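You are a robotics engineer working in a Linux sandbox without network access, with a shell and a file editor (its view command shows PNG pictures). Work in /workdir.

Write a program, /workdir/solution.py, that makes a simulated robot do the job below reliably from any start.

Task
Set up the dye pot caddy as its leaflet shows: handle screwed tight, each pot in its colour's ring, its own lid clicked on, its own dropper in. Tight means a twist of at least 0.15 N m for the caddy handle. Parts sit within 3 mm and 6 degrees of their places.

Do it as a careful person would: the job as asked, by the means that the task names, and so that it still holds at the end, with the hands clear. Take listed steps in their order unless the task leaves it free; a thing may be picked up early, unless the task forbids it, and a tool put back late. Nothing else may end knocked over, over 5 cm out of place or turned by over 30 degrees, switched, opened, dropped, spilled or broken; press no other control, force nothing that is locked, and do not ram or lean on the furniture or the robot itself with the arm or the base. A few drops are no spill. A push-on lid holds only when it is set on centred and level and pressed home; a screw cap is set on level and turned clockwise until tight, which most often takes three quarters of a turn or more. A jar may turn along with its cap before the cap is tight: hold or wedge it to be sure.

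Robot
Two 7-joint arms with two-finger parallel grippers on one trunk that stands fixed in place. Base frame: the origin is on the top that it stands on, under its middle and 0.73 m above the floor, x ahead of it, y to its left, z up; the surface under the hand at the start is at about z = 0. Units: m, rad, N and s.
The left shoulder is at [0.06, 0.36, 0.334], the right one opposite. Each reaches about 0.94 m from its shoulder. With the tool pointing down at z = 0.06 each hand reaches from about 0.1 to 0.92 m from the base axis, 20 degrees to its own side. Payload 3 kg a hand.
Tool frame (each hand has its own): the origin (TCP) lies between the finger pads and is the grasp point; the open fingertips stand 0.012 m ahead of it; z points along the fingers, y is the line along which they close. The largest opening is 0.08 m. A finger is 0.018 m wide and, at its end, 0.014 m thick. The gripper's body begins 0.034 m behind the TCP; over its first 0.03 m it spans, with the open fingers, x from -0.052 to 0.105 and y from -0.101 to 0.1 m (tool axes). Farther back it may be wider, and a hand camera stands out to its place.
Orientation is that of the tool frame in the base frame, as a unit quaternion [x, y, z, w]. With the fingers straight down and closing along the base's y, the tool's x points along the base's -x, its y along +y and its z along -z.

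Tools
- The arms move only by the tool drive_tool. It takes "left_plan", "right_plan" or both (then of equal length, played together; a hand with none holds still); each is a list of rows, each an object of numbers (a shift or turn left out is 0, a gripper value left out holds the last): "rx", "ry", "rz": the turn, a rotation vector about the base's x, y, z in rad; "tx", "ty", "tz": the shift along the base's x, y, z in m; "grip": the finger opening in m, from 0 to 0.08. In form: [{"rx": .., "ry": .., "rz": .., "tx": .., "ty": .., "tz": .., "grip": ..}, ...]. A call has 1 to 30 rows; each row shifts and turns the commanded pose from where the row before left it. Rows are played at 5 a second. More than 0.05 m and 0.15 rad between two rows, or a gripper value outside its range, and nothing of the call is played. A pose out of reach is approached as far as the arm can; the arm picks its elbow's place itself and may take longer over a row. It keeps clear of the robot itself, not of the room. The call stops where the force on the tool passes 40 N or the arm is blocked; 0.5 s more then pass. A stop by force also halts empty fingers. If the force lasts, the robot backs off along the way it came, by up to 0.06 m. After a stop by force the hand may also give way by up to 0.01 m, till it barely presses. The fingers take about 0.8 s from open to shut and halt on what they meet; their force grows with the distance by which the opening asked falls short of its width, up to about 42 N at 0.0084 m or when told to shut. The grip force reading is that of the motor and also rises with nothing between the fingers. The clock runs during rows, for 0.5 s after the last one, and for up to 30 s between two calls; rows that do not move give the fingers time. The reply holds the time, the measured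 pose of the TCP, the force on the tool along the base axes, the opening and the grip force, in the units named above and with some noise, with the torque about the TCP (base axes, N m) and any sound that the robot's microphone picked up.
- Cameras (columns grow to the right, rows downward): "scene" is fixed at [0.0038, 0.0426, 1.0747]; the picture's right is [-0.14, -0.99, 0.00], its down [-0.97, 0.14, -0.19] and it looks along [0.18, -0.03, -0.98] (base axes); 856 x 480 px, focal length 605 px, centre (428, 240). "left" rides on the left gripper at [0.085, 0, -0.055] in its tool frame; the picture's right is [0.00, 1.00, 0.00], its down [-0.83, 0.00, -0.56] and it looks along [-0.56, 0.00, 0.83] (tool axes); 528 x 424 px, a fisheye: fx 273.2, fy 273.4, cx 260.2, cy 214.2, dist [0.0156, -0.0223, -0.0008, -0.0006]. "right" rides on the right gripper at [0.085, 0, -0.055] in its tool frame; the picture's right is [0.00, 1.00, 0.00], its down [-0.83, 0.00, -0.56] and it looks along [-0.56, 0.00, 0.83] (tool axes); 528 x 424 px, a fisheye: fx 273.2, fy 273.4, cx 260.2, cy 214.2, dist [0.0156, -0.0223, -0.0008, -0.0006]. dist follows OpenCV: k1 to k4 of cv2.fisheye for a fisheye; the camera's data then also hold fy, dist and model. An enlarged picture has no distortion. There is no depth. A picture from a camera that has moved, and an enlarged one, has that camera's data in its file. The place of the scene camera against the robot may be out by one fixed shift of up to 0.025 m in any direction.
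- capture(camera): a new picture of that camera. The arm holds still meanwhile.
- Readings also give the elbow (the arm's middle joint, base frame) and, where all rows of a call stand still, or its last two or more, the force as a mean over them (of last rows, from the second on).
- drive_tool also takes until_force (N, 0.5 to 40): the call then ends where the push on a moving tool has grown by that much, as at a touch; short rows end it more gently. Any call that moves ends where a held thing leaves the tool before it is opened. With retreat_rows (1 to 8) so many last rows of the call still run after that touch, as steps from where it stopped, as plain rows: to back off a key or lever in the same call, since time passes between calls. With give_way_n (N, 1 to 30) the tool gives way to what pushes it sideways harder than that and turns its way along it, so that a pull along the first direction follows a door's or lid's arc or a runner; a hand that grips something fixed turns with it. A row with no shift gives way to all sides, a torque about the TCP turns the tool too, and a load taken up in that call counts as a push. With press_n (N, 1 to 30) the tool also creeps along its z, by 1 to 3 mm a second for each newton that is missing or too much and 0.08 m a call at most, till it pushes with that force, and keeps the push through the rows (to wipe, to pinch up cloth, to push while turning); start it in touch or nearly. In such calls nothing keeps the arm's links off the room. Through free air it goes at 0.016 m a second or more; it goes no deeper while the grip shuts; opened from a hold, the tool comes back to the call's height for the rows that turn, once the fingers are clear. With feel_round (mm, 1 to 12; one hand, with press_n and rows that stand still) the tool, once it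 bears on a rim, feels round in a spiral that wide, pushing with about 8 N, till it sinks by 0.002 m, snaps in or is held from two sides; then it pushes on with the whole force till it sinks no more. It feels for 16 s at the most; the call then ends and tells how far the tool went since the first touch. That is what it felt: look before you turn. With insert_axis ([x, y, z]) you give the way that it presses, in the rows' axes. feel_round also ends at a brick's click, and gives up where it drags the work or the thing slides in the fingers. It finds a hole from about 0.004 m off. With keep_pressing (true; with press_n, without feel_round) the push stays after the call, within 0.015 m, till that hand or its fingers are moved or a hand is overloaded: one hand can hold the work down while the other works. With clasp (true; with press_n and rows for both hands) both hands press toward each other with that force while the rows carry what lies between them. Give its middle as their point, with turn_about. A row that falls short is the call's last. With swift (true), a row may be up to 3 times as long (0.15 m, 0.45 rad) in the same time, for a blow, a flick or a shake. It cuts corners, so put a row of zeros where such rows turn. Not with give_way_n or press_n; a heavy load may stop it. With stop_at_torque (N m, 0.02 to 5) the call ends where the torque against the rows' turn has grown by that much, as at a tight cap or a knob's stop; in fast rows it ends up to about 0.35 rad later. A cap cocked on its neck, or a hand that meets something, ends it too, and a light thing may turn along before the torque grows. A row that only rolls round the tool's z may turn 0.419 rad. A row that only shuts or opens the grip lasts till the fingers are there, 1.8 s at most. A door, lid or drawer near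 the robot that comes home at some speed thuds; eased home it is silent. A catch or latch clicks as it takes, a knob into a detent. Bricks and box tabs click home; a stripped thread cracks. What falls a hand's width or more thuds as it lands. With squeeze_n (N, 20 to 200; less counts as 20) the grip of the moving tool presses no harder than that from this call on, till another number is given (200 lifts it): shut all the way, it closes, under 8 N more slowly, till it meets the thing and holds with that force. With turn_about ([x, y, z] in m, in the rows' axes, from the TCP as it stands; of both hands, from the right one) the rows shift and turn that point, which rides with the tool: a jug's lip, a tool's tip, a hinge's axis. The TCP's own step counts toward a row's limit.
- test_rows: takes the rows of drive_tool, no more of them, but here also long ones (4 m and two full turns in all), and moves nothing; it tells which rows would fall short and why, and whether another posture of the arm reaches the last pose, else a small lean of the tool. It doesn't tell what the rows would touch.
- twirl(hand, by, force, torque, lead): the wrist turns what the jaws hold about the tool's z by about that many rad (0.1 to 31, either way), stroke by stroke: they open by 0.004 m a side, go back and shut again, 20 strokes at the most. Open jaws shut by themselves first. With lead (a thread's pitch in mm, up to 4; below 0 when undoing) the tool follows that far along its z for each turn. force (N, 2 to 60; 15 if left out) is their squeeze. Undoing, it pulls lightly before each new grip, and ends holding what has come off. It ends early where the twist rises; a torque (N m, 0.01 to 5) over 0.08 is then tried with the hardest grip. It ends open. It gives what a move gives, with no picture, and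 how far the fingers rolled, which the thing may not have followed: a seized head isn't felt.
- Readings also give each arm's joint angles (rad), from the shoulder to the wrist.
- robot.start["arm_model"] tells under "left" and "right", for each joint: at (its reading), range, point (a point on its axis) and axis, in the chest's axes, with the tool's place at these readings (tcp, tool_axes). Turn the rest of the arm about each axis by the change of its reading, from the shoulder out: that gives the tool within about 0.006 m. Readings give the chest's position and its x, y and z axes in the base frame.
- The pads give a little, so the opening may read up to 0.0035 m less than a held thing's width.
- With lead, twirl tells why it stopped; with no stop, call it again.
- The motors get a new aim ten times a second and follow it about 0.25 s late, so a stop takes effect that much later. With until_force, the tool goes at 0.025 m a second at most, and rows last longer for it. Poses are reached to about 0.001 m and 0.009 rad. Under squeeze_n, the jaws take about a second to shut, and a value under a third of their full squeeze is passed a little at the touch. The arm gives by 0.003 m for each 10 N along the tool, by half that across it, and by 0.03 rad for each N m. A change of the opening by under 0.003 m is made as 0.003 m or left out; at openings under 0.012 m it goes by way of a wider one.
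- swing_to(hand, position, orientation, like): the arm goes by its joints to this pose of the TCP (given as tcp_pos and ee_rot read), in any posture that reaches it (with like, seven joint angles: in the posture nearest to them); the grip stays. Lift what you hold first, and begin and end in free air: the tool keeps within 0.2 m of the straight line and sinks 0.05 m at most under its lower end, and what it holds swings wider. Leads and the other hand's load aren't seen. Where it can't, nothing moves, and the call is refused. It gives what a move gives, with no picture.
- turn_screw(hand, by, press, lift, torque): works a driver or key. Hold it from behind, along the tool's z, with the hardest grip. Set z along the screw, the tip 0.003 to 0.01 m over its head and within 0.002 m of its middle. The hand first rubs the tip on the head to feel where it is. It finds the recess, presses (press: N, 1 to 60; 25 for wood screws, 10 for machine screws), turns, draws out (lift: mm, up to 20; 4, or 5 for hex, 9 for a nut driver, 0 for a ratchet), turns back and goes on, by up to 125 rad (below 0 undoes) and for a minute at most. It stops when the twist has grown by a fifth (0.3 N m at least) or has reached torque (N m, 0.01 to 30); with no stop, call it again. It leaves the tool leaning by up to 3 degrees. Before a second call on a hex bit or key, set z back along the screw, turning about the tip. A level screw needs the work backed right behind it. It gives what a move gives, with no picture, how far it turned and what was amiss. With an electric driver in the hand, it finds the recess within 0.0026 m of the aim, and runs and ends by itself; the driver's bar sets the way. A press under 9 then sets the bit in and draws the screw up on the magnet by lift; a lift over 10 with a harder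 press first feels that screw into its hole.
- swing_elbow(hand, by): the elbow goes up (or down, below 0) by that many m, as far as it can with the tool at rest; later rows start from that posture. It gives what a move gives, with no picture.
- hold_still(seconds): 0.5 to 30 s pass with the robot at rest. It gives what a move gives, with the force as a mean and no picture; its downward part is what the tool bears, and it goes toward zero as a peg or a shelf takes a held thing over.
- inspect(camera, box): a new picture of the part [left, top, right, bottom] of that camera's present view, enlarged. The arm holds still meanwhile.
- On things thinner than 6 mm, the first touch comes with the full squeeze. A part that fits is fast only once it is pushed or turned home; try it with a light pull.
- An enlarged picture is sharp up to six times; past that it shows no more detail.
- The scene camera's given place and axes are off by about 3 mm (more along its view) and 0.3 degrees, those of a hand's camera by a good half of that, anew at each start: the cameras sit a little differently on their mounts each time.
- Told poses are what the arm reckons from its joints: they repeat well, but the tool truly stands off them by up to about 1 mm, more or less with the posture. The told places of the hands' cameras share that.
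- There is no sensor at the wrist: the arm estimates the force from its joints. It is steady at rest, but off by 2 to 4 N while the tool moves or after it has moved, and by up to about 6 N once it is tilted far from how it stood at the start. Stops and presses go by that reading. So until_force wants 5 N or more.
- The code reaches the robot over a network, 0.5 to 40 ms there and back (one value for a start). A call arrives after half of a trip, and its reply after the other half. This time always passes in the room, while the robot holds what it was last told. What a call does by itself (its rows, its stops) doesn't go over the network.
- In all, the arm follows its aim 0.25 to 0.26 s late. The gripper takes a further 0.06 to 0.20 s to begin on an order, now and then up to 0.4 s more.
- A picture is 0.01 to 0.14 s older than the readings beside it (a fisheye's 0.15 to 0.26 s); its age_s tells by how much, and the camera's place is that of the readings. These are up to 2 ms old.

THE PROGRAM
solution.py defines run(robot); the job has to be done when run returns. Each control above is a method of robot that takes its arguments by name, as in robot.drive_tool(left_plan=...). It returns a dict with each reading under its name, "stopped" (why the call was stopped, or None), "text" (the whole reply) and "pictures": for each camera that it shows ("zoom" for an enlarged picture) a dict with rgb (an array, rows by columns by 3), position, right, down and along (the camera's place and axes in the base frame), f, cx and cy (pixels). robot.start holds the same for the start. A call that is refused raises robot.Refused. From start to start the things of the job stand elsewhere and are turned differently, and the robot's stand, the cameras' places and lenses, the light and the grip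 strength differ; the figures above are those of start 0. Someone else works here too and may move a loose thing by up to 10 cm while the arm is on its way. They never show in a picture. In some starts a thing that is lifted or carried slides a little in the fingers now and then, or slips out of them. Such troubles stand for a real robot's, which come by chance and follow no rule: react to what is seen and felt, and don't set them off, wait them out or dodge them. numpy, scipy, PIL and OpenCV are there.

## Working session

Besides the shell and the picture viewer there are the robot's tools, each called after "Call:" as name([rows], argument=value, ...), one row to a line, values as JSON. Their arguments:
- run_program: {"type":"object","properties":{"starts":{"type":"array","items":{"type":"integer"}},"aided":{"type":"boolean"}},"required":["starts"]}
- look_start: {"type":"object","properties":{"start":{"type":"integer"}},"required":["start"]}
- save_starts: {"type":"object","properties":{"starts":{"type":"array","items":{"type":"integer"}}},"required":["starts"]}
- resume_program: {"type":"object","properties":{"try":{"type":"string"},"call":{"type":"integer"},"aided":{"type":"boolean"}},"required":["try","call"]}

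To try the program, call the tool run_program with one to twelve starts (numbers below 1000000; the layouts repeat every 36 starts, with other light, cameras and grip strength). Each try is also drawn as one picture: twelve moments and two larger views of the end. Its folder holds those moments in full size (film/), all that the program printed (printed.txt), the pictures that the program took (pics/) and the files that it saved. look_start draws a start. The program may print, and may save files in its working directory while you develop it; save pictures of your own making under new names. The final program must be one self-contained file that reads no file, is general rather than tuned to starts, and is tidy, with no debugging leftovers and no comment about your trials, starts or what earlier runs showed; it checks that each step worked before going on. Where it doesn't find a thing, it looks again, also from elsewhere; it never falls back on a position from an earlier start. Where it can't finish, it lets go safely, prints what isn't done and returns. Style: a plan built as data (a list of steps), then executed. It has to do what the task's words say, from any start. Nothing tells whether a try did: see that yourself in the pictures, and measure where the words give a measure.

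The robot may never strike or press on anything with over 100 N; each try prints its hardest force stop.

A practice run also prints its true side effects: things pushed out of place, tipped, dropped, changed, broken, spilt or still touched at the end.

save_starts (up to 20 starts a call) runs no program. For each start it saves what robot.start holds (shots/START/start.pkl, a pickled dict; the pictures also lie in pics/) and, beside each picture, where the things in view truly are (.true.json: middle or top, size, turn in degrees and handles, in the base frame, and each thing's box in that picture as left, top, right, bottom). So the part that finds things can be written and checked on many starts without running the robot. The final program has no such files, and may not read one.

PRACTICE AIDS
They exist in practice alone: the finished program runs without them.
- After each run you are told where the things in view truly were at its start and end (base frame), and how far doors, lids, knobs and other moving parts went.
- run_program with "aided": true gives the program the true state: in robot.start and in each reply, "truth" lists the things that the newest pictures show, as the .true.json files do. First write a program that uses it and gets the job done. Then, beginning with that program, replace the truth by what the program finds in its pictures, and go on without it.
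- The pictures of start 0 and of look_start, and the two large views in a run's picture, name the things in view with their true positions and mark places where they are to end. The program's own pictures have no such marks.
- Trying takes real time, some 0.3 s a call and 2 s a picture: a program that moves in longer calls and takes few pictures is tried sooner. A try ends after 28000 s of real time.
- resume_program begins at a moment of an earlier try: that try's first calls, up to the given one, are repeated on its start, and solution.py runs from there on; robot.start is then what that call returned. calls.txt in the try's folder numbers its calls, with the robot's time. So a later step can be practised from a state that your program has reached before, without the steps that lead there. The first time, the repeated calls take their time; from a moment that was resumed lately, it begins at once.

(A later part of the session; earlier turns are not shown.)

View /workdir/runs/021_start3/film.png

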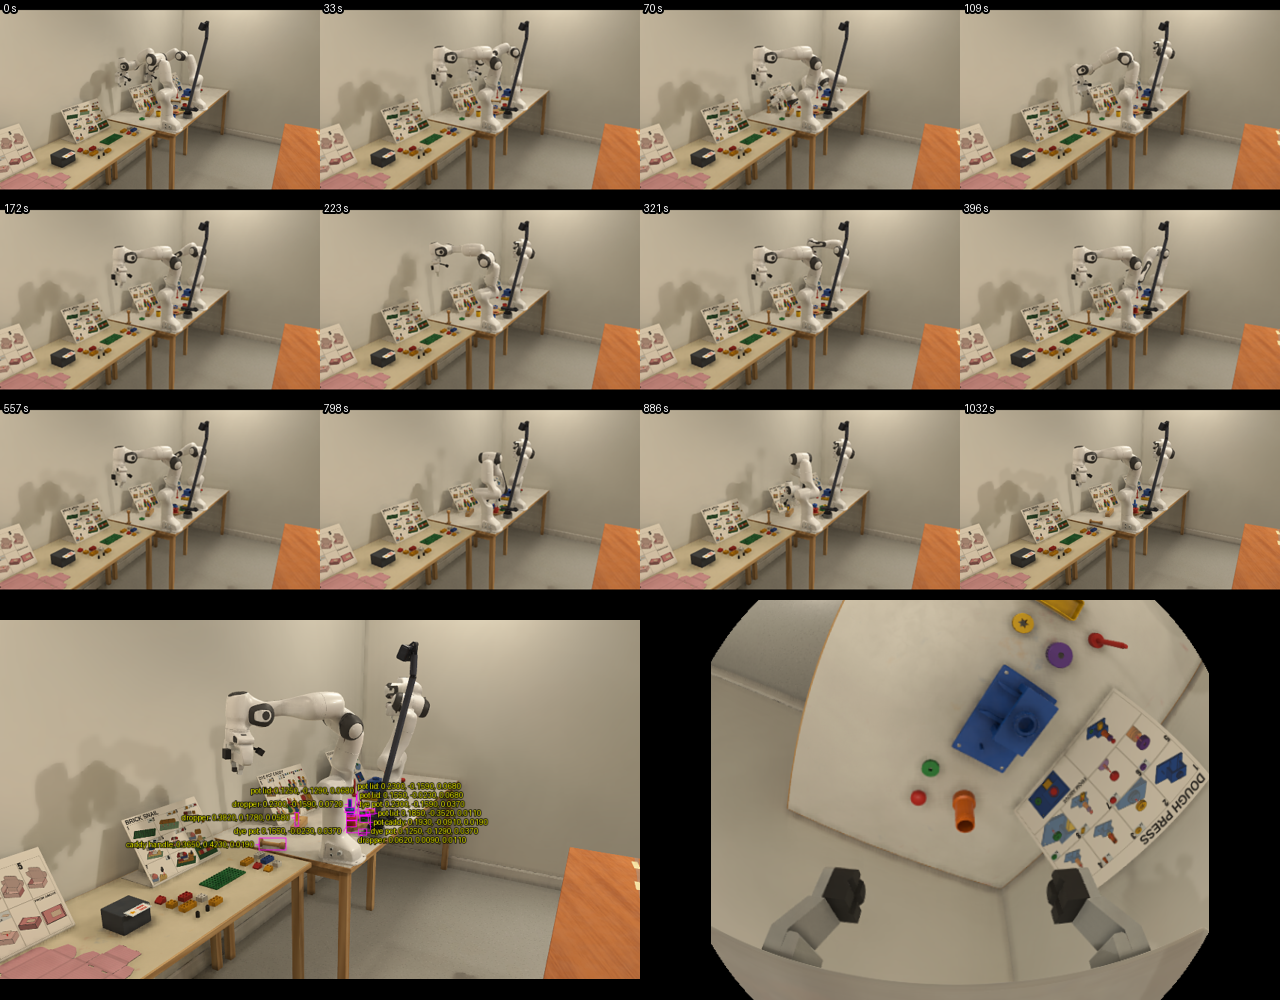

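```bash
cd /workdir && R=runs/021_start3; awk '$1>=333 && $1<=344' $R/log.txt | grep -vE "capture|inspect" | sed -E 's/ +/ /g' | cut -c1-330; echo; R=runs/021_start26; n=$(grep "===== red dropper" $R/log.txt | head -1 | awk '{print $1}'); awk -v n=$n '$1>=n && $1<=n+48' $R/log.txt | grep -vE "capture|inspect|test_rows|swing" | sed -E 's/ +/ /g; s/STOP: stopped in row ([0-9]+) \([a-z ]+\): the /STOP\1 /' | cut -c1-220
```

```text
 333 495.6 drive r [0 0 0 0 0 0] -> p [ 0.1551 -0.0245 0.0825] F [ 0. 0. -1.] gap 0.0395 
 334 497.3 drive r [ 0. -0.0001 0.0799 0. 0. 0. ] -> p [ 0.1547 -0.0253 0.1618] F [ 0. -0. -2.] gap 0.0395 
 334 497.3 fit_part done cpu 2.5
 334 497.3 fit_part ========== yellow lid
 334 497.3 take yellow lid 11 options
 335 500.9 swing r dq 0.03 -> p [ 0.5641 -0.3737 0.4561] F [ 0. -0. -0.] gap 0.0395 
 336 503.3 swing r dq 0.04 -> p [ 0.2083 -0.8689 0.4968] F [ 0. -0. -1.] gap 0.0395 
 337 505.1 drive l [0 0 0 0 0 0] -> p [0.2077 0.8693 0.4971] F [ 3. 2. -1.] gap 0.0403 
 338 507.7 swing l dq 0.00 -> p [0.4805 0.3152 0.3783] F [ 1. 1. -3.] gap 0.0403 
 339 510.5 swing l dq 0.01 -> p [ 0.211 -0.3446 0.1023] F [ 1. 2. -0.] gap 0.0403 
 340 510.5 test_rows l row 4, 5 (row 4: the arm would meet the robot's body; short by 0.02 m and 0.0 rad; no clear posture reaches the last pose from here; it does with the tool turned by [-0.07, 0.244, 0.0] rad about the base axes)
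 341 511.8 swing l dq 0.01 -> p [ 0.2117 -0.3543 0.1019] F [ 1. 1. -2.] gap 0.0403 
 342 511.8 test_rows l row 4, 5 (row 4: the arm would meet the robot's body; short by 0.017 m and 0.0 rad; no clear posture reaches the last pose from here; it does with the tool turned by [-0.14, 0.209, 0.07] rad about the base axes)
 343 513.2 swing l dq 0.02 -> p [ 0.208 -0.3643 0.1025] F [ 3. -0. -2.] gap 0.0403 
 344 513.2 test_rows l row 3, 4, 5 (row 3: the arm would meet the robot's body; short by 0.005 m and 0.0 rad; no clear posture reaches the last pose from here; it does with the tool turned by [-0.419, 0.244, 0.175] rad about the base axes)
 344 513.2 take_stance TROUBLE no posture of the arms reaches it
 344 513.2 take TROUBLE no posture of the arms reaches it
 344 513.2 fit_part TROUBLE no posture of the arms reaches it
 344 513.2 recover !!!!!!

 345 530.1 drive r [0. 0. 0.0799 0. 0. 0. ] -> p [ 0.2731 -0.0338 0.163 ] F [-0. -1. -4.] gap 0.0396 
 345 530.1 fit_part done 
 345 530.1 fit_part ========== red dropper
 345 530.1 take red dropper 443 options
 348 535.8 take_stance right yaw -255 tilt 0 roll 0 cost 0.61 q [ 0.93 0.52 0.16 1.78 -0.11 0.85 -0.69] 
 351 536.8 look_at red dropper moved 3.3 mm ERR(mm) [-0.9 0.1 0.7] tilt 2 yaw -92.0 score 0.98
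 352 539.2 drive r [ 0.0015 0.0007 -0.0361 -0.0012 -0.0016 0.0032] -> p [0.3718 0.2203 0.1349] F [-1. -1. -2.] gap 0.0396 
 353 540.5 drive r [-0.0012 0.0005 -0.0002 0.0008 0.0044 -0.0052] -> p [0.3703 0.2206 0.1344] F [-0. -0. -2.] gap 0.0396 
 354 543.6 drive r [ 0.0003 0.0002 -0.0437 0.0035 -0.0052 0.0032] {'until_force': 9} -> p [0.3709 0.221 0.0901] F [ 0. -1. -2.] gap 0.0396 
 355 545.4 drive r [0 0 0 0 0 0] {'squeeze_n': 20} -> p [0.3708 0.2211 0.0901] F [ 1. -1. -0.] gap 0.0206 
 356 547.1 drive r [-0.0002 -0.0003 0.0806 0.0008 0.0044 -0.0052] -> p [0.37 0.2204 0.1712] F [-1. -0. -3.] gap 0.0206 
 357 547.1 look_in_hand [ 3.9513 2.761 84.289 ] axis [-0.0451 -0.0327 -0.9984]
 357 547.1 look_in_hand [ 6.5233 3.1596 82.5461] axis [-0.0553 -0.0337 -0.9979] ERR(mm) [-0.4 -2.2 2.5] tilt 2 yaw -92.0 score 0.71 0.80
 357 547.1 take True 
 360 551.0 take_stance right yaw -182 tilt -3 roll -2 cost 0.49 q [ 0.63 0.15 0.24 2.27 0.04 0.73 -2.26] 
 363 552.0 look_in_hand [ 6.5233 3.1596 82.5461] axis [-0.0553 -0.0337 -0.9979]
 363 552.0 look_in_hand [ 6.6254 2.6424 82.5596] axis [-0.0561 -0.0325 -0.9979] ERR(mm) [ 2.5 -0.6 2.4] tilt 4 yaw -19.0 score 0.84 0.78
 363 552.0 look_at_place [0.3885 0.0617 0.0197] caddy [0.327 0.016 0.0007] -99.4 ERR(mm) [-4. 5. 0.7] tilt 0 yaw -96.0 score 0.81
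 364 553.5 drive r [-0.008 0.0083 -0. 0.0016 -0.0006 -0. ] -> p [0.3857 0.0614 0.1947] F [-0. -1. -3.] gap 0.0205 
 365 554.8 drive r [ 0.0008 0.0004 -0.0241 -0.0064 0.0016 -0.0017] -> p [0.3871 0.062 0.1707] F [-0. -1. -3.] gap 0.0205 
 366 556.1 drive r [-0.0006 -0.0002 -0.0731 0.0035 -0.0006 -0.0021] {'until_force': 7} -> p [0.3873 0.062 0.164 ] F [ 0. -0. 0.] gap 0.0205 STOP4 force on the tool changed by as much as was asked; the commanded pose now 
 367 557.8 drive r [0 0 0 0 0 0] {'press_n': 7, 'insert_axis': [0, 0, -1]} -> p [0.3875 0.0625 0.1637] F [ 0. -2. 6.] gap 0.0205 
 368 574.5 drive r [0 0 0 0 0 0] {'press_n': 7, 'insert_axis': [0, 0, -1], 'feel_round': 5} -> p [0.3866 0.0573 0.1639] F [3. 2. 5.] gap 0.0205 
 368 574.5 seat False height 61.3 mm, off [ 0.5103 -4.1103] 
 369 576.0 drive r [-0.0001 0.0045 0.0587 -0.0044 0.0055 -0. ] -> p [0.3852 0.0604 0.2186] F [ 2. -1. -2.] gap 0.0205 
 370 577.4 drive r [ 0.0013 0.0014 0.004 0.0054 -0.0046 -0.0004] -> p [0.3871 0.0616 0.2227] F [ 1. -0. -3.] gap 0.0205 
 372 578.3 take_stance right yaw -182 tilt -3 roll -2 cost 0.48 q [ 0.63 0.16 0.27 2.26 0.03 0.74 -2.24] 
 375 579.3 look_in_hand [ 6.6254 2.6424 82.5596] axis [-0.0561 -0.0325 -0.9979]
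 375 579.3 look_in_hand [ 6.1836 2.3906 82.1104] axis [-0.0561 -0.0318 -0.9979] ERR(mm) [ 2.7 -1.2 1.9] tilt 6 yaw -18.0 score 0.68 0.73
 375 579.3 look_at_place [0.3899 0.0617 0.02 ] caddy [0.3269 0.0163 0.001 ] -99.4 ERR(mm) [-4.1 5.3 1. ] tilt 0 yaw -96.0 score 0.92
 376 580.8 drive r [ 0.0002 0. -0.0249 -0.0052 -0.0004 0. ] -> p [0.3882 0.0613 0.17 ] F [-1. -0. -3.] gap 0.0205 
 377 582.7 drive r [ 0.0001 0.0002 -0.0726 0.0029 0.0015 0.0018] {'until_force': 7} -> p [0.3883 0.0619 0.1532] F [ 0. -2. -1.] gap 0.0205 STOP7 force on the tool changed by as much as was asked; the commanded pose now l
 378 584.4 drive r [0 0 0 0 0 0] {'press_n': 7, 'insert_axis': [0, 0, -1]} -> p [0.3891 0.0618 0.1527] F [-0. -2. 7.] gap 0.0205 
 379 601.1 drive r [0 0 0 0 0 0] {'press_n': 7, 'insert_axis': [0, 0, -1], 'feel_round': 5} -> p [0.3887 0.0606 0.1439] F [-1. -1. 1.] gap 0.0205 
 379 601.1 seat False height 41.5 mm, off [ 0.1993 -0.9659] 
 380 602.8 drive r [-0.0004 0.0009 0.0785 0.0006 -0.0023 0. ] -> p [0.3877 0.0614 0.2214] F [-1. 0. -2.] gap 0.0205 
 380 602.8 fit_part TROUBLE the red dropper does not go home
 380 602.8 recover !!!!!!
 380 602.8 put_down [ 0.32 -0.22 0. ]
 382 607.0 take_stance right yaw -128 tilt -3 roll -2 cost 1.28 q [ 1.18 -0.71 -0.83 2.94 -0.64 0.91 -3.1 ] 
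 383 607.0 look_in_hand [ 6.1836 2.3906 82.1104] axis [-0.0561 -0.0318 -0.9979]
 383 607.0 look_in_hand [-6.5593 2.1817 86.1783] axis [-0.0322 -0.0315 -0.999 ] ERR(mm) [ 0.3 0.1 -5.9] tilt 23 yaw 37.0 score 0.32 0.66
 384 608.4 drive r [ 0.0072 0.0083 0.0003 0.0202 -0.0137 0. ] -> p [ 0.3262 -0.213 0.1956] F [ 1. -2. -2.] gap 0.0205 
 385 610.4 drive r [-0.0001 0.0001 -0.0977 -0.0003 0.0007 0.0004] -> p [ 0.3266 -0.2134 0.0977] F [ 1. -1. -2.] gap 0.0205 
 386 612.3 drive r [-0.0005 0.0005 -0.0168 -0.0003 0.0007 0.0004] {'until_force': 7} -> p [ 0.326 -0.2126 0.0808] F [ 0. -2. -3.] gap 0.0205 
 387 613.4 drive r [0 0 0 0 0 0] -> p [ 0.326 -0.2127 0.0808] F [ 1. -2. -3.] gap 0.0406 HEARD thud 
 388 615.2 drive r [0. 0.0001 0.08 0. 0. 0. ] -> p [ 0.3262 -0.2128 0.1611] F [-1. 0. -1.] gap 0.0406 
 389 616.5 drive r [0 0 0 0 0 0] -> p [ 0.3262 -0.2128 0.1611] F [-1. 0. -1.] gap 0.08 
```

```bash
cd /workdir; wc -l dev/parts/*; cat dev/parts/10_head.py dev/parts/20_things.py
```

```text
   97 dev/parts/10_head.py
  103 dev/parts/20_things.py
  276 dev/parts/30_vision.py
  154 dev/parts/40_world.py
  148 dev/parts/50_body.py
  248 dev/parts/60_motion.py
  434 dev/parts/70_job.py
   48 dev/parts/80_plan.py
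 1508 total
"""Set up the dye pot caddy: handle, pots, lids, droppers.

The hand cameras find every part by fitting its outline to the colours in the pictures. The moves
are planned against a model of the robot and of what stands on the table, and each step is checked
by touch, sound and sight before the next one begins. Units: m, rad, N; poses are 4 x 4 matrices.
"""
import heapq
import itertools
from dataclasses import dataclass, replace
from functools import lru_cache

import cv2
import numpy as np
from scipy.optimize import minimize
from scipy.spatial.transform import Rotation

HANDS = ('left', 'right')
COLOURS = ('red', 'yellow', 'green', 'blue')
UP = np.array([0., 0., 1.])
DEG = np.pi / 180

ATTEMPTS = 5                                    # for each step
TIGHT = .004                                    # least room between the hand and anything else
APPROACH = .08                                  # length of the straight way to a part
LOOK_OUT = .195                                 # height of the tool when it looks at a place
CLOSE_REACHES = (.012, .006, .003, .0015, .001)
YAWS = np.arange(0, 360, 7.5) * DEG
TILTS = np.array([0, -10, 10, -20, 20, -30, 30, -40, 40]) * DEG
LYING_TILTS = np.array([45, 35, 25, 12, 0, -12, -25]) * DEG
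ROLLS = np.array([0, -15, 15, -30, 30]) * DEG
# Poses of the right tool (point, yaw, tilt) from which the table is surveyed; the left one mirrors them.
VIEWS = (((.40, -.54, .32), 0, 25), ((.48, -.34, .33), 0, 28), ((.44, -.04, .35), 0, 8), ((.30, -.10, .33), 0, 35))


class Trouble(Exception):
    """Something did not go as planned; the step may be tried again."""


class Blocked(Trouble):
    """The arm cannot get there this way."""


# ---------------------------------------------------------------------------------------- geometry

def about_y(angle):
    c, s, o = np.cos(angle), np.sin(angle), np.zeros(np.shape(angle))
    return np.stack([c, o, s, o, o + 1, o, -s, o, c], -1).reshape(np.shape(angle) + (3, 3))


def about_z(angle):
    c, s, o = np.cos(angle), np.sin(angle), np.zeros(np.shape(angle))
    return np.stack([c, -s, o, s, c, o, o, o, o + 1], -1).reshape(np.shape(angle) + (3, 3))


def turn_by(vector):
    return Rotation.from_rotvec(vector).as_matrix()


def turn_between(a, b):
    """The rotation vector that takes the orientation of pose a to that of pose b."""
    return Rotation.from_matrix(b[:3, :3] @ a[:3, :3].T).as_rotvec()


def pose_of(point, axes=np.eye(3)):
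    pose = np.eye(4)
    pose[:3, :3], pose[:3, 3] = axes, point
    return pose


def shifted(pose, shift):
    return pose_of(pose[:3, 3] + shift, pose[:3, :3])


def placed(pose, points):
    return np.asarray(points, float) @ pose[:3, :3].T + pose[:3, 3]


def length(vectors):
    return np.linalg.norm(vectors, axis=-1)


def heading(vector):
    return np.arctan2(vector[1], vector[0])


def lean_of(pose):
    return np.arccos(np.clip(pose[2, 2], -1, 1))


def lies(pose):
    return lean_of(pose) > 45 * DEG


def ramp(values, low, high):
    return np.clip((values - low) / (high - low), 0, 1)


# -------------------------------------------------------------------------------------- the things

@dataclass(frozen=True)
class Kind:
    """A kind of round part. Heights on a part count from its lower end."""
    profile: tuple      # (radius, height) along its coloured outline
    grip: float         # height at which it is taken
    ledge: float        # height under which the fingertips cannot go
    width: float        # finger gap when it is held
    opening: float      # finger gap on the way to it
    squeeze: float
    steepest: float     # greatest angle between the fingers and its axis when it is put home
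    stands: float       # height of its lower end above the table while it waits
    on_side: tuple      # the same, and the rise of its axis, when it lies
    entry: float        # height of its lower end where it meets its place in the caddy
    seat: float         # the same when it is home
    lying_grips: tuple = ()

    @property
    def radius(self):
        return max(radius for radius, _ in self.profile)

    @property
    def height(self):
        return self.profile[-1][1]

    def radius_at(self, height):
        return np.interp(height, *np.array(self.profile).T[::-1])


KINDS = {
    'handle': Kind(profile=((.021, 0), (.022, .001), (.022, .008), (.0122, .016), (.0105, .030), (.0105, .097),
                            (.013, .104), (.0178, .110), (.0178, .126), (.015, .131), (.009, .134)),
                   grip=.119, ledge=0., width=.0345, opening=.060, squeeze=200, steepest=12 * DEG,
                   stands=0., on_side=(.022, -2 * DEG), entry=.038, seat=.028, lying_grips=(.08, .05)),
    'pot': Kind(profile=((.0205, 0), (.0223, .004), (.0229, .018), (.0255, .048), (.0258, .052), (.0256, .058)),
                grip=.046, ledge=0., width=.0496, opening=.074, squeeze=25, steepest=48 * DEG,
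                stands=0., on_side=(.023, 4 * DEG), entry=.024, seat=.008),
    'lid': Kind(profile=((.0288, 0), (.0289, .011), (.028, .012), (.009, .012), (.009, .022)),
                grip=.017, ledge=.011, width=.0168, opening=.040, squeeze=30, steepest=22 * DEG,
                stands=0., on_side=None, entry=.066, seat=.057),
    'dropper': Kind(profile=((.0102, .061), (.0104, .068), (.0094, .070), (.0104, .077), (.0106, .095),
                             (.0082, .102), (.003, .106)),
                    grip=.085, ledge=0., width=.0205, opening=.040, squeeze=20, steepest=70 * DEG,
                    stands=.005, on_side=(.006, 3 * DEG), entry=.079, seat=.019),
}
BOARD_HALF, BOARD_TOP, RING_RADIUS = .098, .024, .0357
BLOCK_TOP, BLOCK_RIM = .04, .027
RINGS = {'yellow': (.055, .055), 'blue': (.055, -.055), 'green': (-.055, -.055), 'red': (-.055, .055)}


def disc(radius, height=0.):
    return (radius, height - .0002), (radius, height)


def stack(kinds):
    """The profile of a ring with these parts on it."""
    profile = disc(RING_RADIUS, BOARD_TOP)
    for kind in map(KINDS.get, kinds):
        upper = tuple((r, z + kind.seat) for r, z in kind.profile if z + kind.seat > BOARD_TOP)
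        profile = tuple(point for point in profile if point[1] <= upper[0][1] + 1e-6) + upper
    return profile


# A model is a list of round pieces: (colour, profile, pose of the piece in the model). The leaflet, a
# tent of card, is known by the four lids in its view from above; its origin is the middle of its front edge.
LEAFLET_HALF, LEAFLET_TOP, LEAFLET_LEAN, LEAFLET_TO_WALL = .21, .265, 27 * DEG, .215
LEAFLET = [(colour, disc(.0177), pose_of([height * np.tan(LEAFLET_LEAN), across, height],
                                         about_y(LEAFLET_LEAN - np.pi / 2)))
           for colour, across, height in (('blue', -.1545, .036), ('green', -.096, .036),
                                          ('yellow', -.1545, .089), ('red', -.096, .089))]


@dataclass(eq=False)
class Part:
    kind: str
    colour: str
    pose: np.ndarray = None     # None while it is held or its place is not known
    home: bool = False          # it is in its place in the caddy

    def __str__(self):
        return self.kind if self.kind == 'handle' else f'{self.colour} {self.kind}'

    @property
    def spec(self):
        return KINDS[self.kind]

    @property
    def model(self):
        return [(self.colour, self.spec.profile, np.eye(4))]

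    @property
    def lying(self):
        return lies(self.pose)

    def rests(self):
        """The ways in which it can rest at the origin, each with a weight for how likely it is."""
        yield pose_of(UP * self.spec.stands), 1.
        if self.spec.on_side:
            height, rise = self.spec.on_side
            yield pose_of(UP * height, about_y(np.pi / 2 - rise)), 1. if self.kind == 'handle' else .6
```

```bash
cd /workdir; cat dev/parts/30_vision.py
```

```text
# ------------------------------------------------------------------------------------------ vision

ROUND = np.stack([np.cos(np.arange(49) * np.pi / 24), np.sin(np.arange(49) * np.pi / 24)], -1)
# A finger pad as its hand's camera sees it, in mm: outward from its face, and across the line of sight.
PAD_OUTLINE = ((12.8, .8), (8.6, 12.4), (-1.7, 12.3), (-2.8, 10.4), (-2.5, 8.8), (-4.4, 7.7), (-5.3, 4.9),
               (-5.3, 2.), (-4.6, -.3), (-2.9, -1.7), (-3.8, -3.8), (-2.6, -8.4), (5.1, -8.7), (12., -.3))


def white_of(rgb):
    """The colour cast of a camera, from a picture that shows mostly table and gripper."""
    pixels = rgb.reshape(-1, 3).astype(float)
    pixels = pixels[pixels.min(1) > 40]
    for _ in range(2):
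        tints = pixels / pixels.mean(1, keepdims=True)
        white = np.median(tints, 0)
        pixels = pixels[length(tints - white) < .1]
    return white


def colour_maps(rgb, white):
    """For each colour, how surely each pixel shows it, from 0 to 1."""
    smooth = cv2.GaussianBlur((rgb / white).astype(np.float32), (0, 0), .7)
    hue, sat, value = cv2.split(cv2.cvtColor(smooth, cv2.COLOR_RGB2HSV))
    sat = sat * value / (value + 3) * ramp(value, 12, 24)

    def near(middle, full, none):
        return ramp(np.abs((hue - middle + 180) % 360 - 180), none, full)

    golden = ramp((hue - 37.5) / 5 + (sat - .55) / .25, -.5, .5)
    return {'red': near(0, 9, 21) * ramp(sat, .22, .48),
            'yellow': near(44, 12, 26) * ramp(sat, .28, .55) * golden,
            'green': near(131, 30, 60) * ramp(sat, .14, .38),
            'blue': near(222, 14, 30) * ramp(sat, .22, .46),
            'other': near(290, 40, 50) * ramp(sat, .3, .45),
            'wood': near(32, 12, 20) * ramp(sat, .14, .30) * (1 - golden * ramp(sat, .28, .55))}


class Picture:
    """A picture of a hand camera, with the pose and the finger gap of that hand."""

    def __init__(self, data, white, tool, gap, eye_error=np.zeros(3)):
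        self.eye = np.array(data['position']) + tool[:3, :3] @ eye_error
        self.axes = np.array([data['right'], data['down'], data['along']])
        self.focal = np.array([data['f'], data.get('fy') or data['f']])
        self.centre = np.array([data['cx'], data['cy']]) - .5
        self.dist = data.get('dist')
        self.size = np.array(data['rgb'].shape[1::-1])
        self.maps = colour_maps(data['rgb'], white)
        self.smooth = cv2.GaussianBlur(data['rgb'].astype(np.float32), (0, 0), .7)
        self.tool, self.from_base, self.gap = tool, np.linalg.inv(tool), gap

    def _bent(self, angle):
        return np.polyval([*self.dist[::-1], 1], angle ** 2)

    def project(self, points):
        seen = (points - self.eye) @ self.axes.T
        if self.dist is None:
            return seen[..., :2] / np.maximum(seen[..., 2:], 1e-3) * self.focal + self.centre
        side = length(seen[..., :2])[..., None] + 1e-12
        angle = np.minimum(np.arctan2(side, seen[..., 2:]), 1.5)
        return seen[..., :2] / side * angle * self._bent(angle) * self.focal + self.centre

    def on_level(self, pixels, height):
        """Where the rays through these pixels meet a level plane."""
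        flat = (pixels - self.centre) / self.focal
        if self.dist is not None:
            angle = side = length(flat)[..., None] + 1e-12
            for _ in range(4):
                angle = side / self._bent(angle)
            flat = flat / side * np.tan(np.minimum(angle, 1.5))
        rays = flat @ self.axes[:2] + self.axes[2]
        return self.eye + rays * (height - self.eye[2]) / np.minimum(rays[..., 2:], -1e-3)

    def shows(self, points):
        """Which points lie in the picture and not behind the hand's own body or fingers."""
        pixels = self.project(points)
        inside = ((pixels > 3) & (pixels < self.size - 4)).all(-1)
        eye = placed(self.from_base, self.eye)
        rays = placed(self.from_base, points) - eye
        inside &= rays @ (self.from_base[:3, :3] @ self.axes[2]) > np.cos(1.03) * length(rays)
        inside &= rays[..., 2] > -.38 * rays[..., 0]
        for x in (.011, 0., -.011):
            share = (x - eye[0]) / np.minimum(rays[..., 0], -1e-6)
            _, y, z = np.moveaxis(eye + share[..., None] * rays, -1, 0)
            out = np.abs(y) - self.gap / 2
            inside &= ~((share < 1.03) & (z < .014) & (out > -.002) & (out < .018 - np.minimum(z, 0)))
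        return inside

    def sample(self, image, pixels):
        grid = np.clip(pixels, -9, 9999).astype(np.float32)
        return cv2.remap(image, grid[..., 0], grid[..., 1], cv2.INTER_LINEAR, borderMode=cv2.BORDER_REPLICATE)

    def paint(self, mask, points, value=1):
        """Fill the convex outline of these points."""
        pixels = np.clip(self.project(points.reshape(-1, 3)), -4000, 4000)
        cv2.fillConvexPoly(mask, cv2.convexHull(np.int32(pixels * 16)), value, shift=4)

    def silhouette(self, model, pose):
        mask = np.zeros(self.size[::-1], np.uint8)
        for _, profile, offset in model:
            circles = placed(pose @ offset, surface(profile)[2])
            for pair in zip(circles, circles[1:]):
                self.paint(mask, np.array(pair))
        return mask

    def blobs(self, colour):
        outlines, _ = cv2.findContours(np.uint8(self.maps[colour] > .5), cv2.RETR_EXTERNAL, cv2.CHAIN_APPROX_NONE)
        return [outline[:, 0].astype(float) for outline in outlines if len(outline) > 20]


def eye_error_of(pictures):
    """How far a camera sits off its told place (tool axes), by where it sees its open finger pads."""
    corners = np.array(PAD_OUTLINE) / 1000
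    sides = np.roll(corners, -1, 0) - corners
    flat = np.concatenate([corners + share * sides for share in (.2, .4, .6, .8)])
    out = np.tile(sides[:, ::-1] * [1, -1] / length(sides)[:, None], (4, 1))
    weights = np.tile(length(sides), 8)

    def misfit(error, step):
        total = 0.
        for picture in pictures:
            rims = np.array([flat - step * out, flat + step * out])
            points = [.003, picture.gap / 2, -.002] + rims @ [[0, 1, 0], [.55, 0, .835]]
            points = np.concatenate([points, points * [1, -1, 1]], 1) - error
            inside, outside = picture.sample(picture.smooth, picture.project(placed(picture.tool, points))).mean(-1)
            total += weights @ np.minimum((outside - inside) / (outside + inside + 20), .3)
        return -total

    error = np.zeros(3)
    for step in (.0015, .0005):
        simplex = error + np.r_[np.zeros((1, 3)), np.eye(3) * step]
        error = minimize(misfit, error, (step,), 'Nelder-Mead',
                         options={'initial_simplex': simplex, 'xatol': 2e-5, 'fatol': 1}).x
    return error if length(error) < .006 else np.zeros(3)


@lru_cache(maxsize=None)
def surface(profile):
    """Points and normals of a round piece, as grids along and around it, and its circles."""
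    def spun(rows):
        rows = np.array(rows)[:, None]
        return np.concatenate([rows[..., :1] * ROUND, rows[..., 1:] + 0 * ROUND[:, :1]], -1)

    points, normals = [profile[0]], [(0., -1.)]
    for a, b in zip(np.array(profile), np.array(profile[1:])):
        count = 2 + int(length(b - a) / .003)
        points += list(np.linspace(a, b, count))
        normals += [np.array([b[1] - a[1], a[0] - b[0]]) / length(b - a)] * count
    return spun(points + [profile[-1]]), spun(normals + [(0., 1.)]), spun(profile)


def outline(picture, model, pose):
    """For each piece: its colour, the points of its outline that the picture shows, their normals."""
    mask = None
    for colour, profile, offset in model:
        frame = pose @ offset
        grid = np.concatenate([placed(frame, surface(profile)[0]), surface(profile)[1] @ frame[:3, :3].T], -1)
        facing = ((picture.eye - grid[..., :3]) * grid[..., 3:]).sum(-1)
        found = []
        for one, other in ((np.s_[:-1], np.s_[1:]), (np.s_[:, :-1], np.s_[:, 1:])):
            turns = facing[one] * facing[other] < 0
            share = (facing[one][turns] / (facing[one][turns] - facing[other][turns]))[:, None]
            found.append(grid[one][turns] * (1 - share) + grid[other][turns] * share)
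        found = np.concatenate(found)
        found = found[picture.shows(found[:, :3])]
        if len(found):
            mask = picture.silhouette(model, pose) if mask is None else mask
            points, normals = found[:, :3], found[:, 3:] / length(found[:, 3:])[:, None]
            pixel = length(points - picture.eye)[:, None] / picture.focal[0]
            free = picture.sample(mask, picture.project(points + 2.5 * pixel * normals)[None])[0] == 0
            if free.any():
                yield colour, points[free], normals[free]


def edges(picture, model, pose, reach):
    """Look for the colour's edge across the outline. Gives points, normals, offsets, clearness."""
    found = [np.zeros((0, 8))]
    for colour, points, normals in outline(picture, model, pose):
        span = np.maximum(reach, 3 * length(points - picture.eye) / picture.focal[0])
        steps = span[:, None] * np.linspace(-1, 1, 40)
        pixels = picture.project(points[:, None] + steps[..., None] * normals[:, None])
        values = picture.sample(picture.maps[colour], pixels)
        if picture.dist is None and reach < .0025:      # seen edge-on, a glossy wall mirrors what is round it
            rgb = picture.sample(picture.smooth, pixels)
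            values = np.maximum(values, ramp(length(rgb - rgb[:, -6:].mean(1, keepdims=True)), 9, 22))
        sums = np.cumsum(values - .5, 1)
        last = np.clip(sums.argmax(1), 2, 36)
        peak = sums[np.arange(len(last)), last]
        clear = peak / (last + 1) - (sums[:, -1] - peak) / (39 - last)
        found.append(np.c_[points, normals, span * (2 * last - 38) / 39, np.clip(clear, 0, 1)])
    found = np.concatenate(found)
    return found[:, :3], found[:, 3:6], found[:, 6], found[:, 7]


def agreement(picture, model, pose, slack):
    """How much of a model's outline the picture bears out, from 0 to 1."""
    points, _, offsets, clear = edges(picture, model, pose, 2.5 * slack)
    slack = np.maximum(slack, 1.2 * length(points - picture.eye) / picture.focal[0])
    return (clear / (1 + (offsets / slack / 1.5) ** 4)).sum() / max(len(clear), 10)


def share_in_view(picture, model, pose):
    return np.mean([picture.shows(placed(pose @ offset, surface(profile)[2])).mean() for _, profile, offset in model])


def fit(pictures, model, pose, spread, reaches, pivot=None):
    """Move a model till its outline lies on the edges in the pictures.

    spread: how far it may be off in shift and turn (six numbers, or a 6 x 6 matrix of such ways).
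    reaches: how far from the outline the edges are looked for, round by round.
    """
    ways = np.diag(spread) if np.ndim(spread) == 1 else spread
    pivot = pose[:3, 3] if pivot is None else pivot
    first, moved = pose, np.zeros(6)
    for reach in reaches:
        found = [edges(picture, model, pose, reach) for picture in pictures]
        points, normals, offsets, clear = (np.concatenate(column) for column in zip(*found))
        slopes = np.c_[normals, np.cross(points - pivot, normals)] @ ways
        wanted, weights = offsets + slopes @ moved, ramp(clear, .3, .8)
        for scale in (reach, reach / 2, reach / 4):
            weighted = slopes.T * weights / (1 + ((wanted - slopes @ moved) / scale) ** 2) ** 2 / (reach / 2) ** 2
            moved = np.linalg.solve(weighted @ slopes + np.eye(6), weighted @ wanted)
        shift, turn = (ways @ moved)[:3], turn_by((ways @ moved)[3:])
        pose = pose_of(pivot + shift + turn @ (first[:3, 3] - pivot), turn @ first[:3, :3])
    return pose


def patches(picture, piece, rest):
    """Patches of a piece's colour and size: where its middle would be, and their long direction."""
    colour, profile, offset = piece
    radius, low, high = max(r for r, _ in profile), profile[0][1], profile[-1][1]
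    middle = placed(rest @ offset, UP * (low + high) / 2)
    for blob in picture.blobs(colour):
        points = picture.on_level(blob, middle[2])[:, :2]
        centre, sides, angle = cv2.minAreaRect(np.float32(points))
        if 1.1 * radius < min(sides) and max(sides) < 4 * radius + 2 * (high - low):
            yield np.array(centre), angle * DEG + (np.pi / 2 if sides[1] > sides[0] else 0), middle[:2]


def guesses(picture, model, rest):
    """Poses in which a model could explain patches of the picture; rest is its pose at the origin."""
    def pose(centre, middle, yaw):
        return pose_of([*centre, 0], about_z(yaw)) @ shifted(rest, [*-middle, 0])

    found = [list(patches(picture, piece, rest)) for piece in model]
    if len(model) == 1:
        for centre, along, middle in found[0]:
            for yaw in (along, along + np.pi) if abs(rest[2, 2]) < .5 else (0.,):
                yield pose(centre, middle, yaw)
    for ones, others in itertools.combinations(found, 2):
        for (a, _, own_a), (b, _, own_b) in itertools.product(ones, others):
            if abs(length(b - a) / length(own_b - own_a) - 1) < .12:
                yield pose((a + b) / 2, (own_a + own_b) / 2, heading(b - a) - heading(own_b - own_a))


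def search(pictures, model, rest, allowed):
    """All poses of a model that the pictures bear out, each with the weight of the evidence."""
    spread = np.array([.01, .01, .001, 0, 0, .15 if len(model) > 1 or abs(rest[2, 2]) < .5 else 0])
    found = []
    for picture in pictures:
        for guess in filter(allowed, guesses(picture, model, rest)):
            if any(np.abs(guess - pose)[:3, 3].max() < .008 and np.abs(guess - pose).max() < .2 for _, pose in found):
                continue
            pose = fit([picture], model, guess, spread, (.012, .006))
            if agreement(picture, model, pose, .0015) < .4:
                continue
            pose, weight = fit(pictures, model, pose, spread, (.008, .005)), 0.
            for view in pictures:
                share = share_in_view(view, model, pose)
                if share > .3:
                    own = fit([view], model, pose, spread / 10, (.005,))
                    weight += max(agreement(view, model, own, .0015) - .45, -.12) * share ** 2
            found.append((weight, pose))
    return found
```

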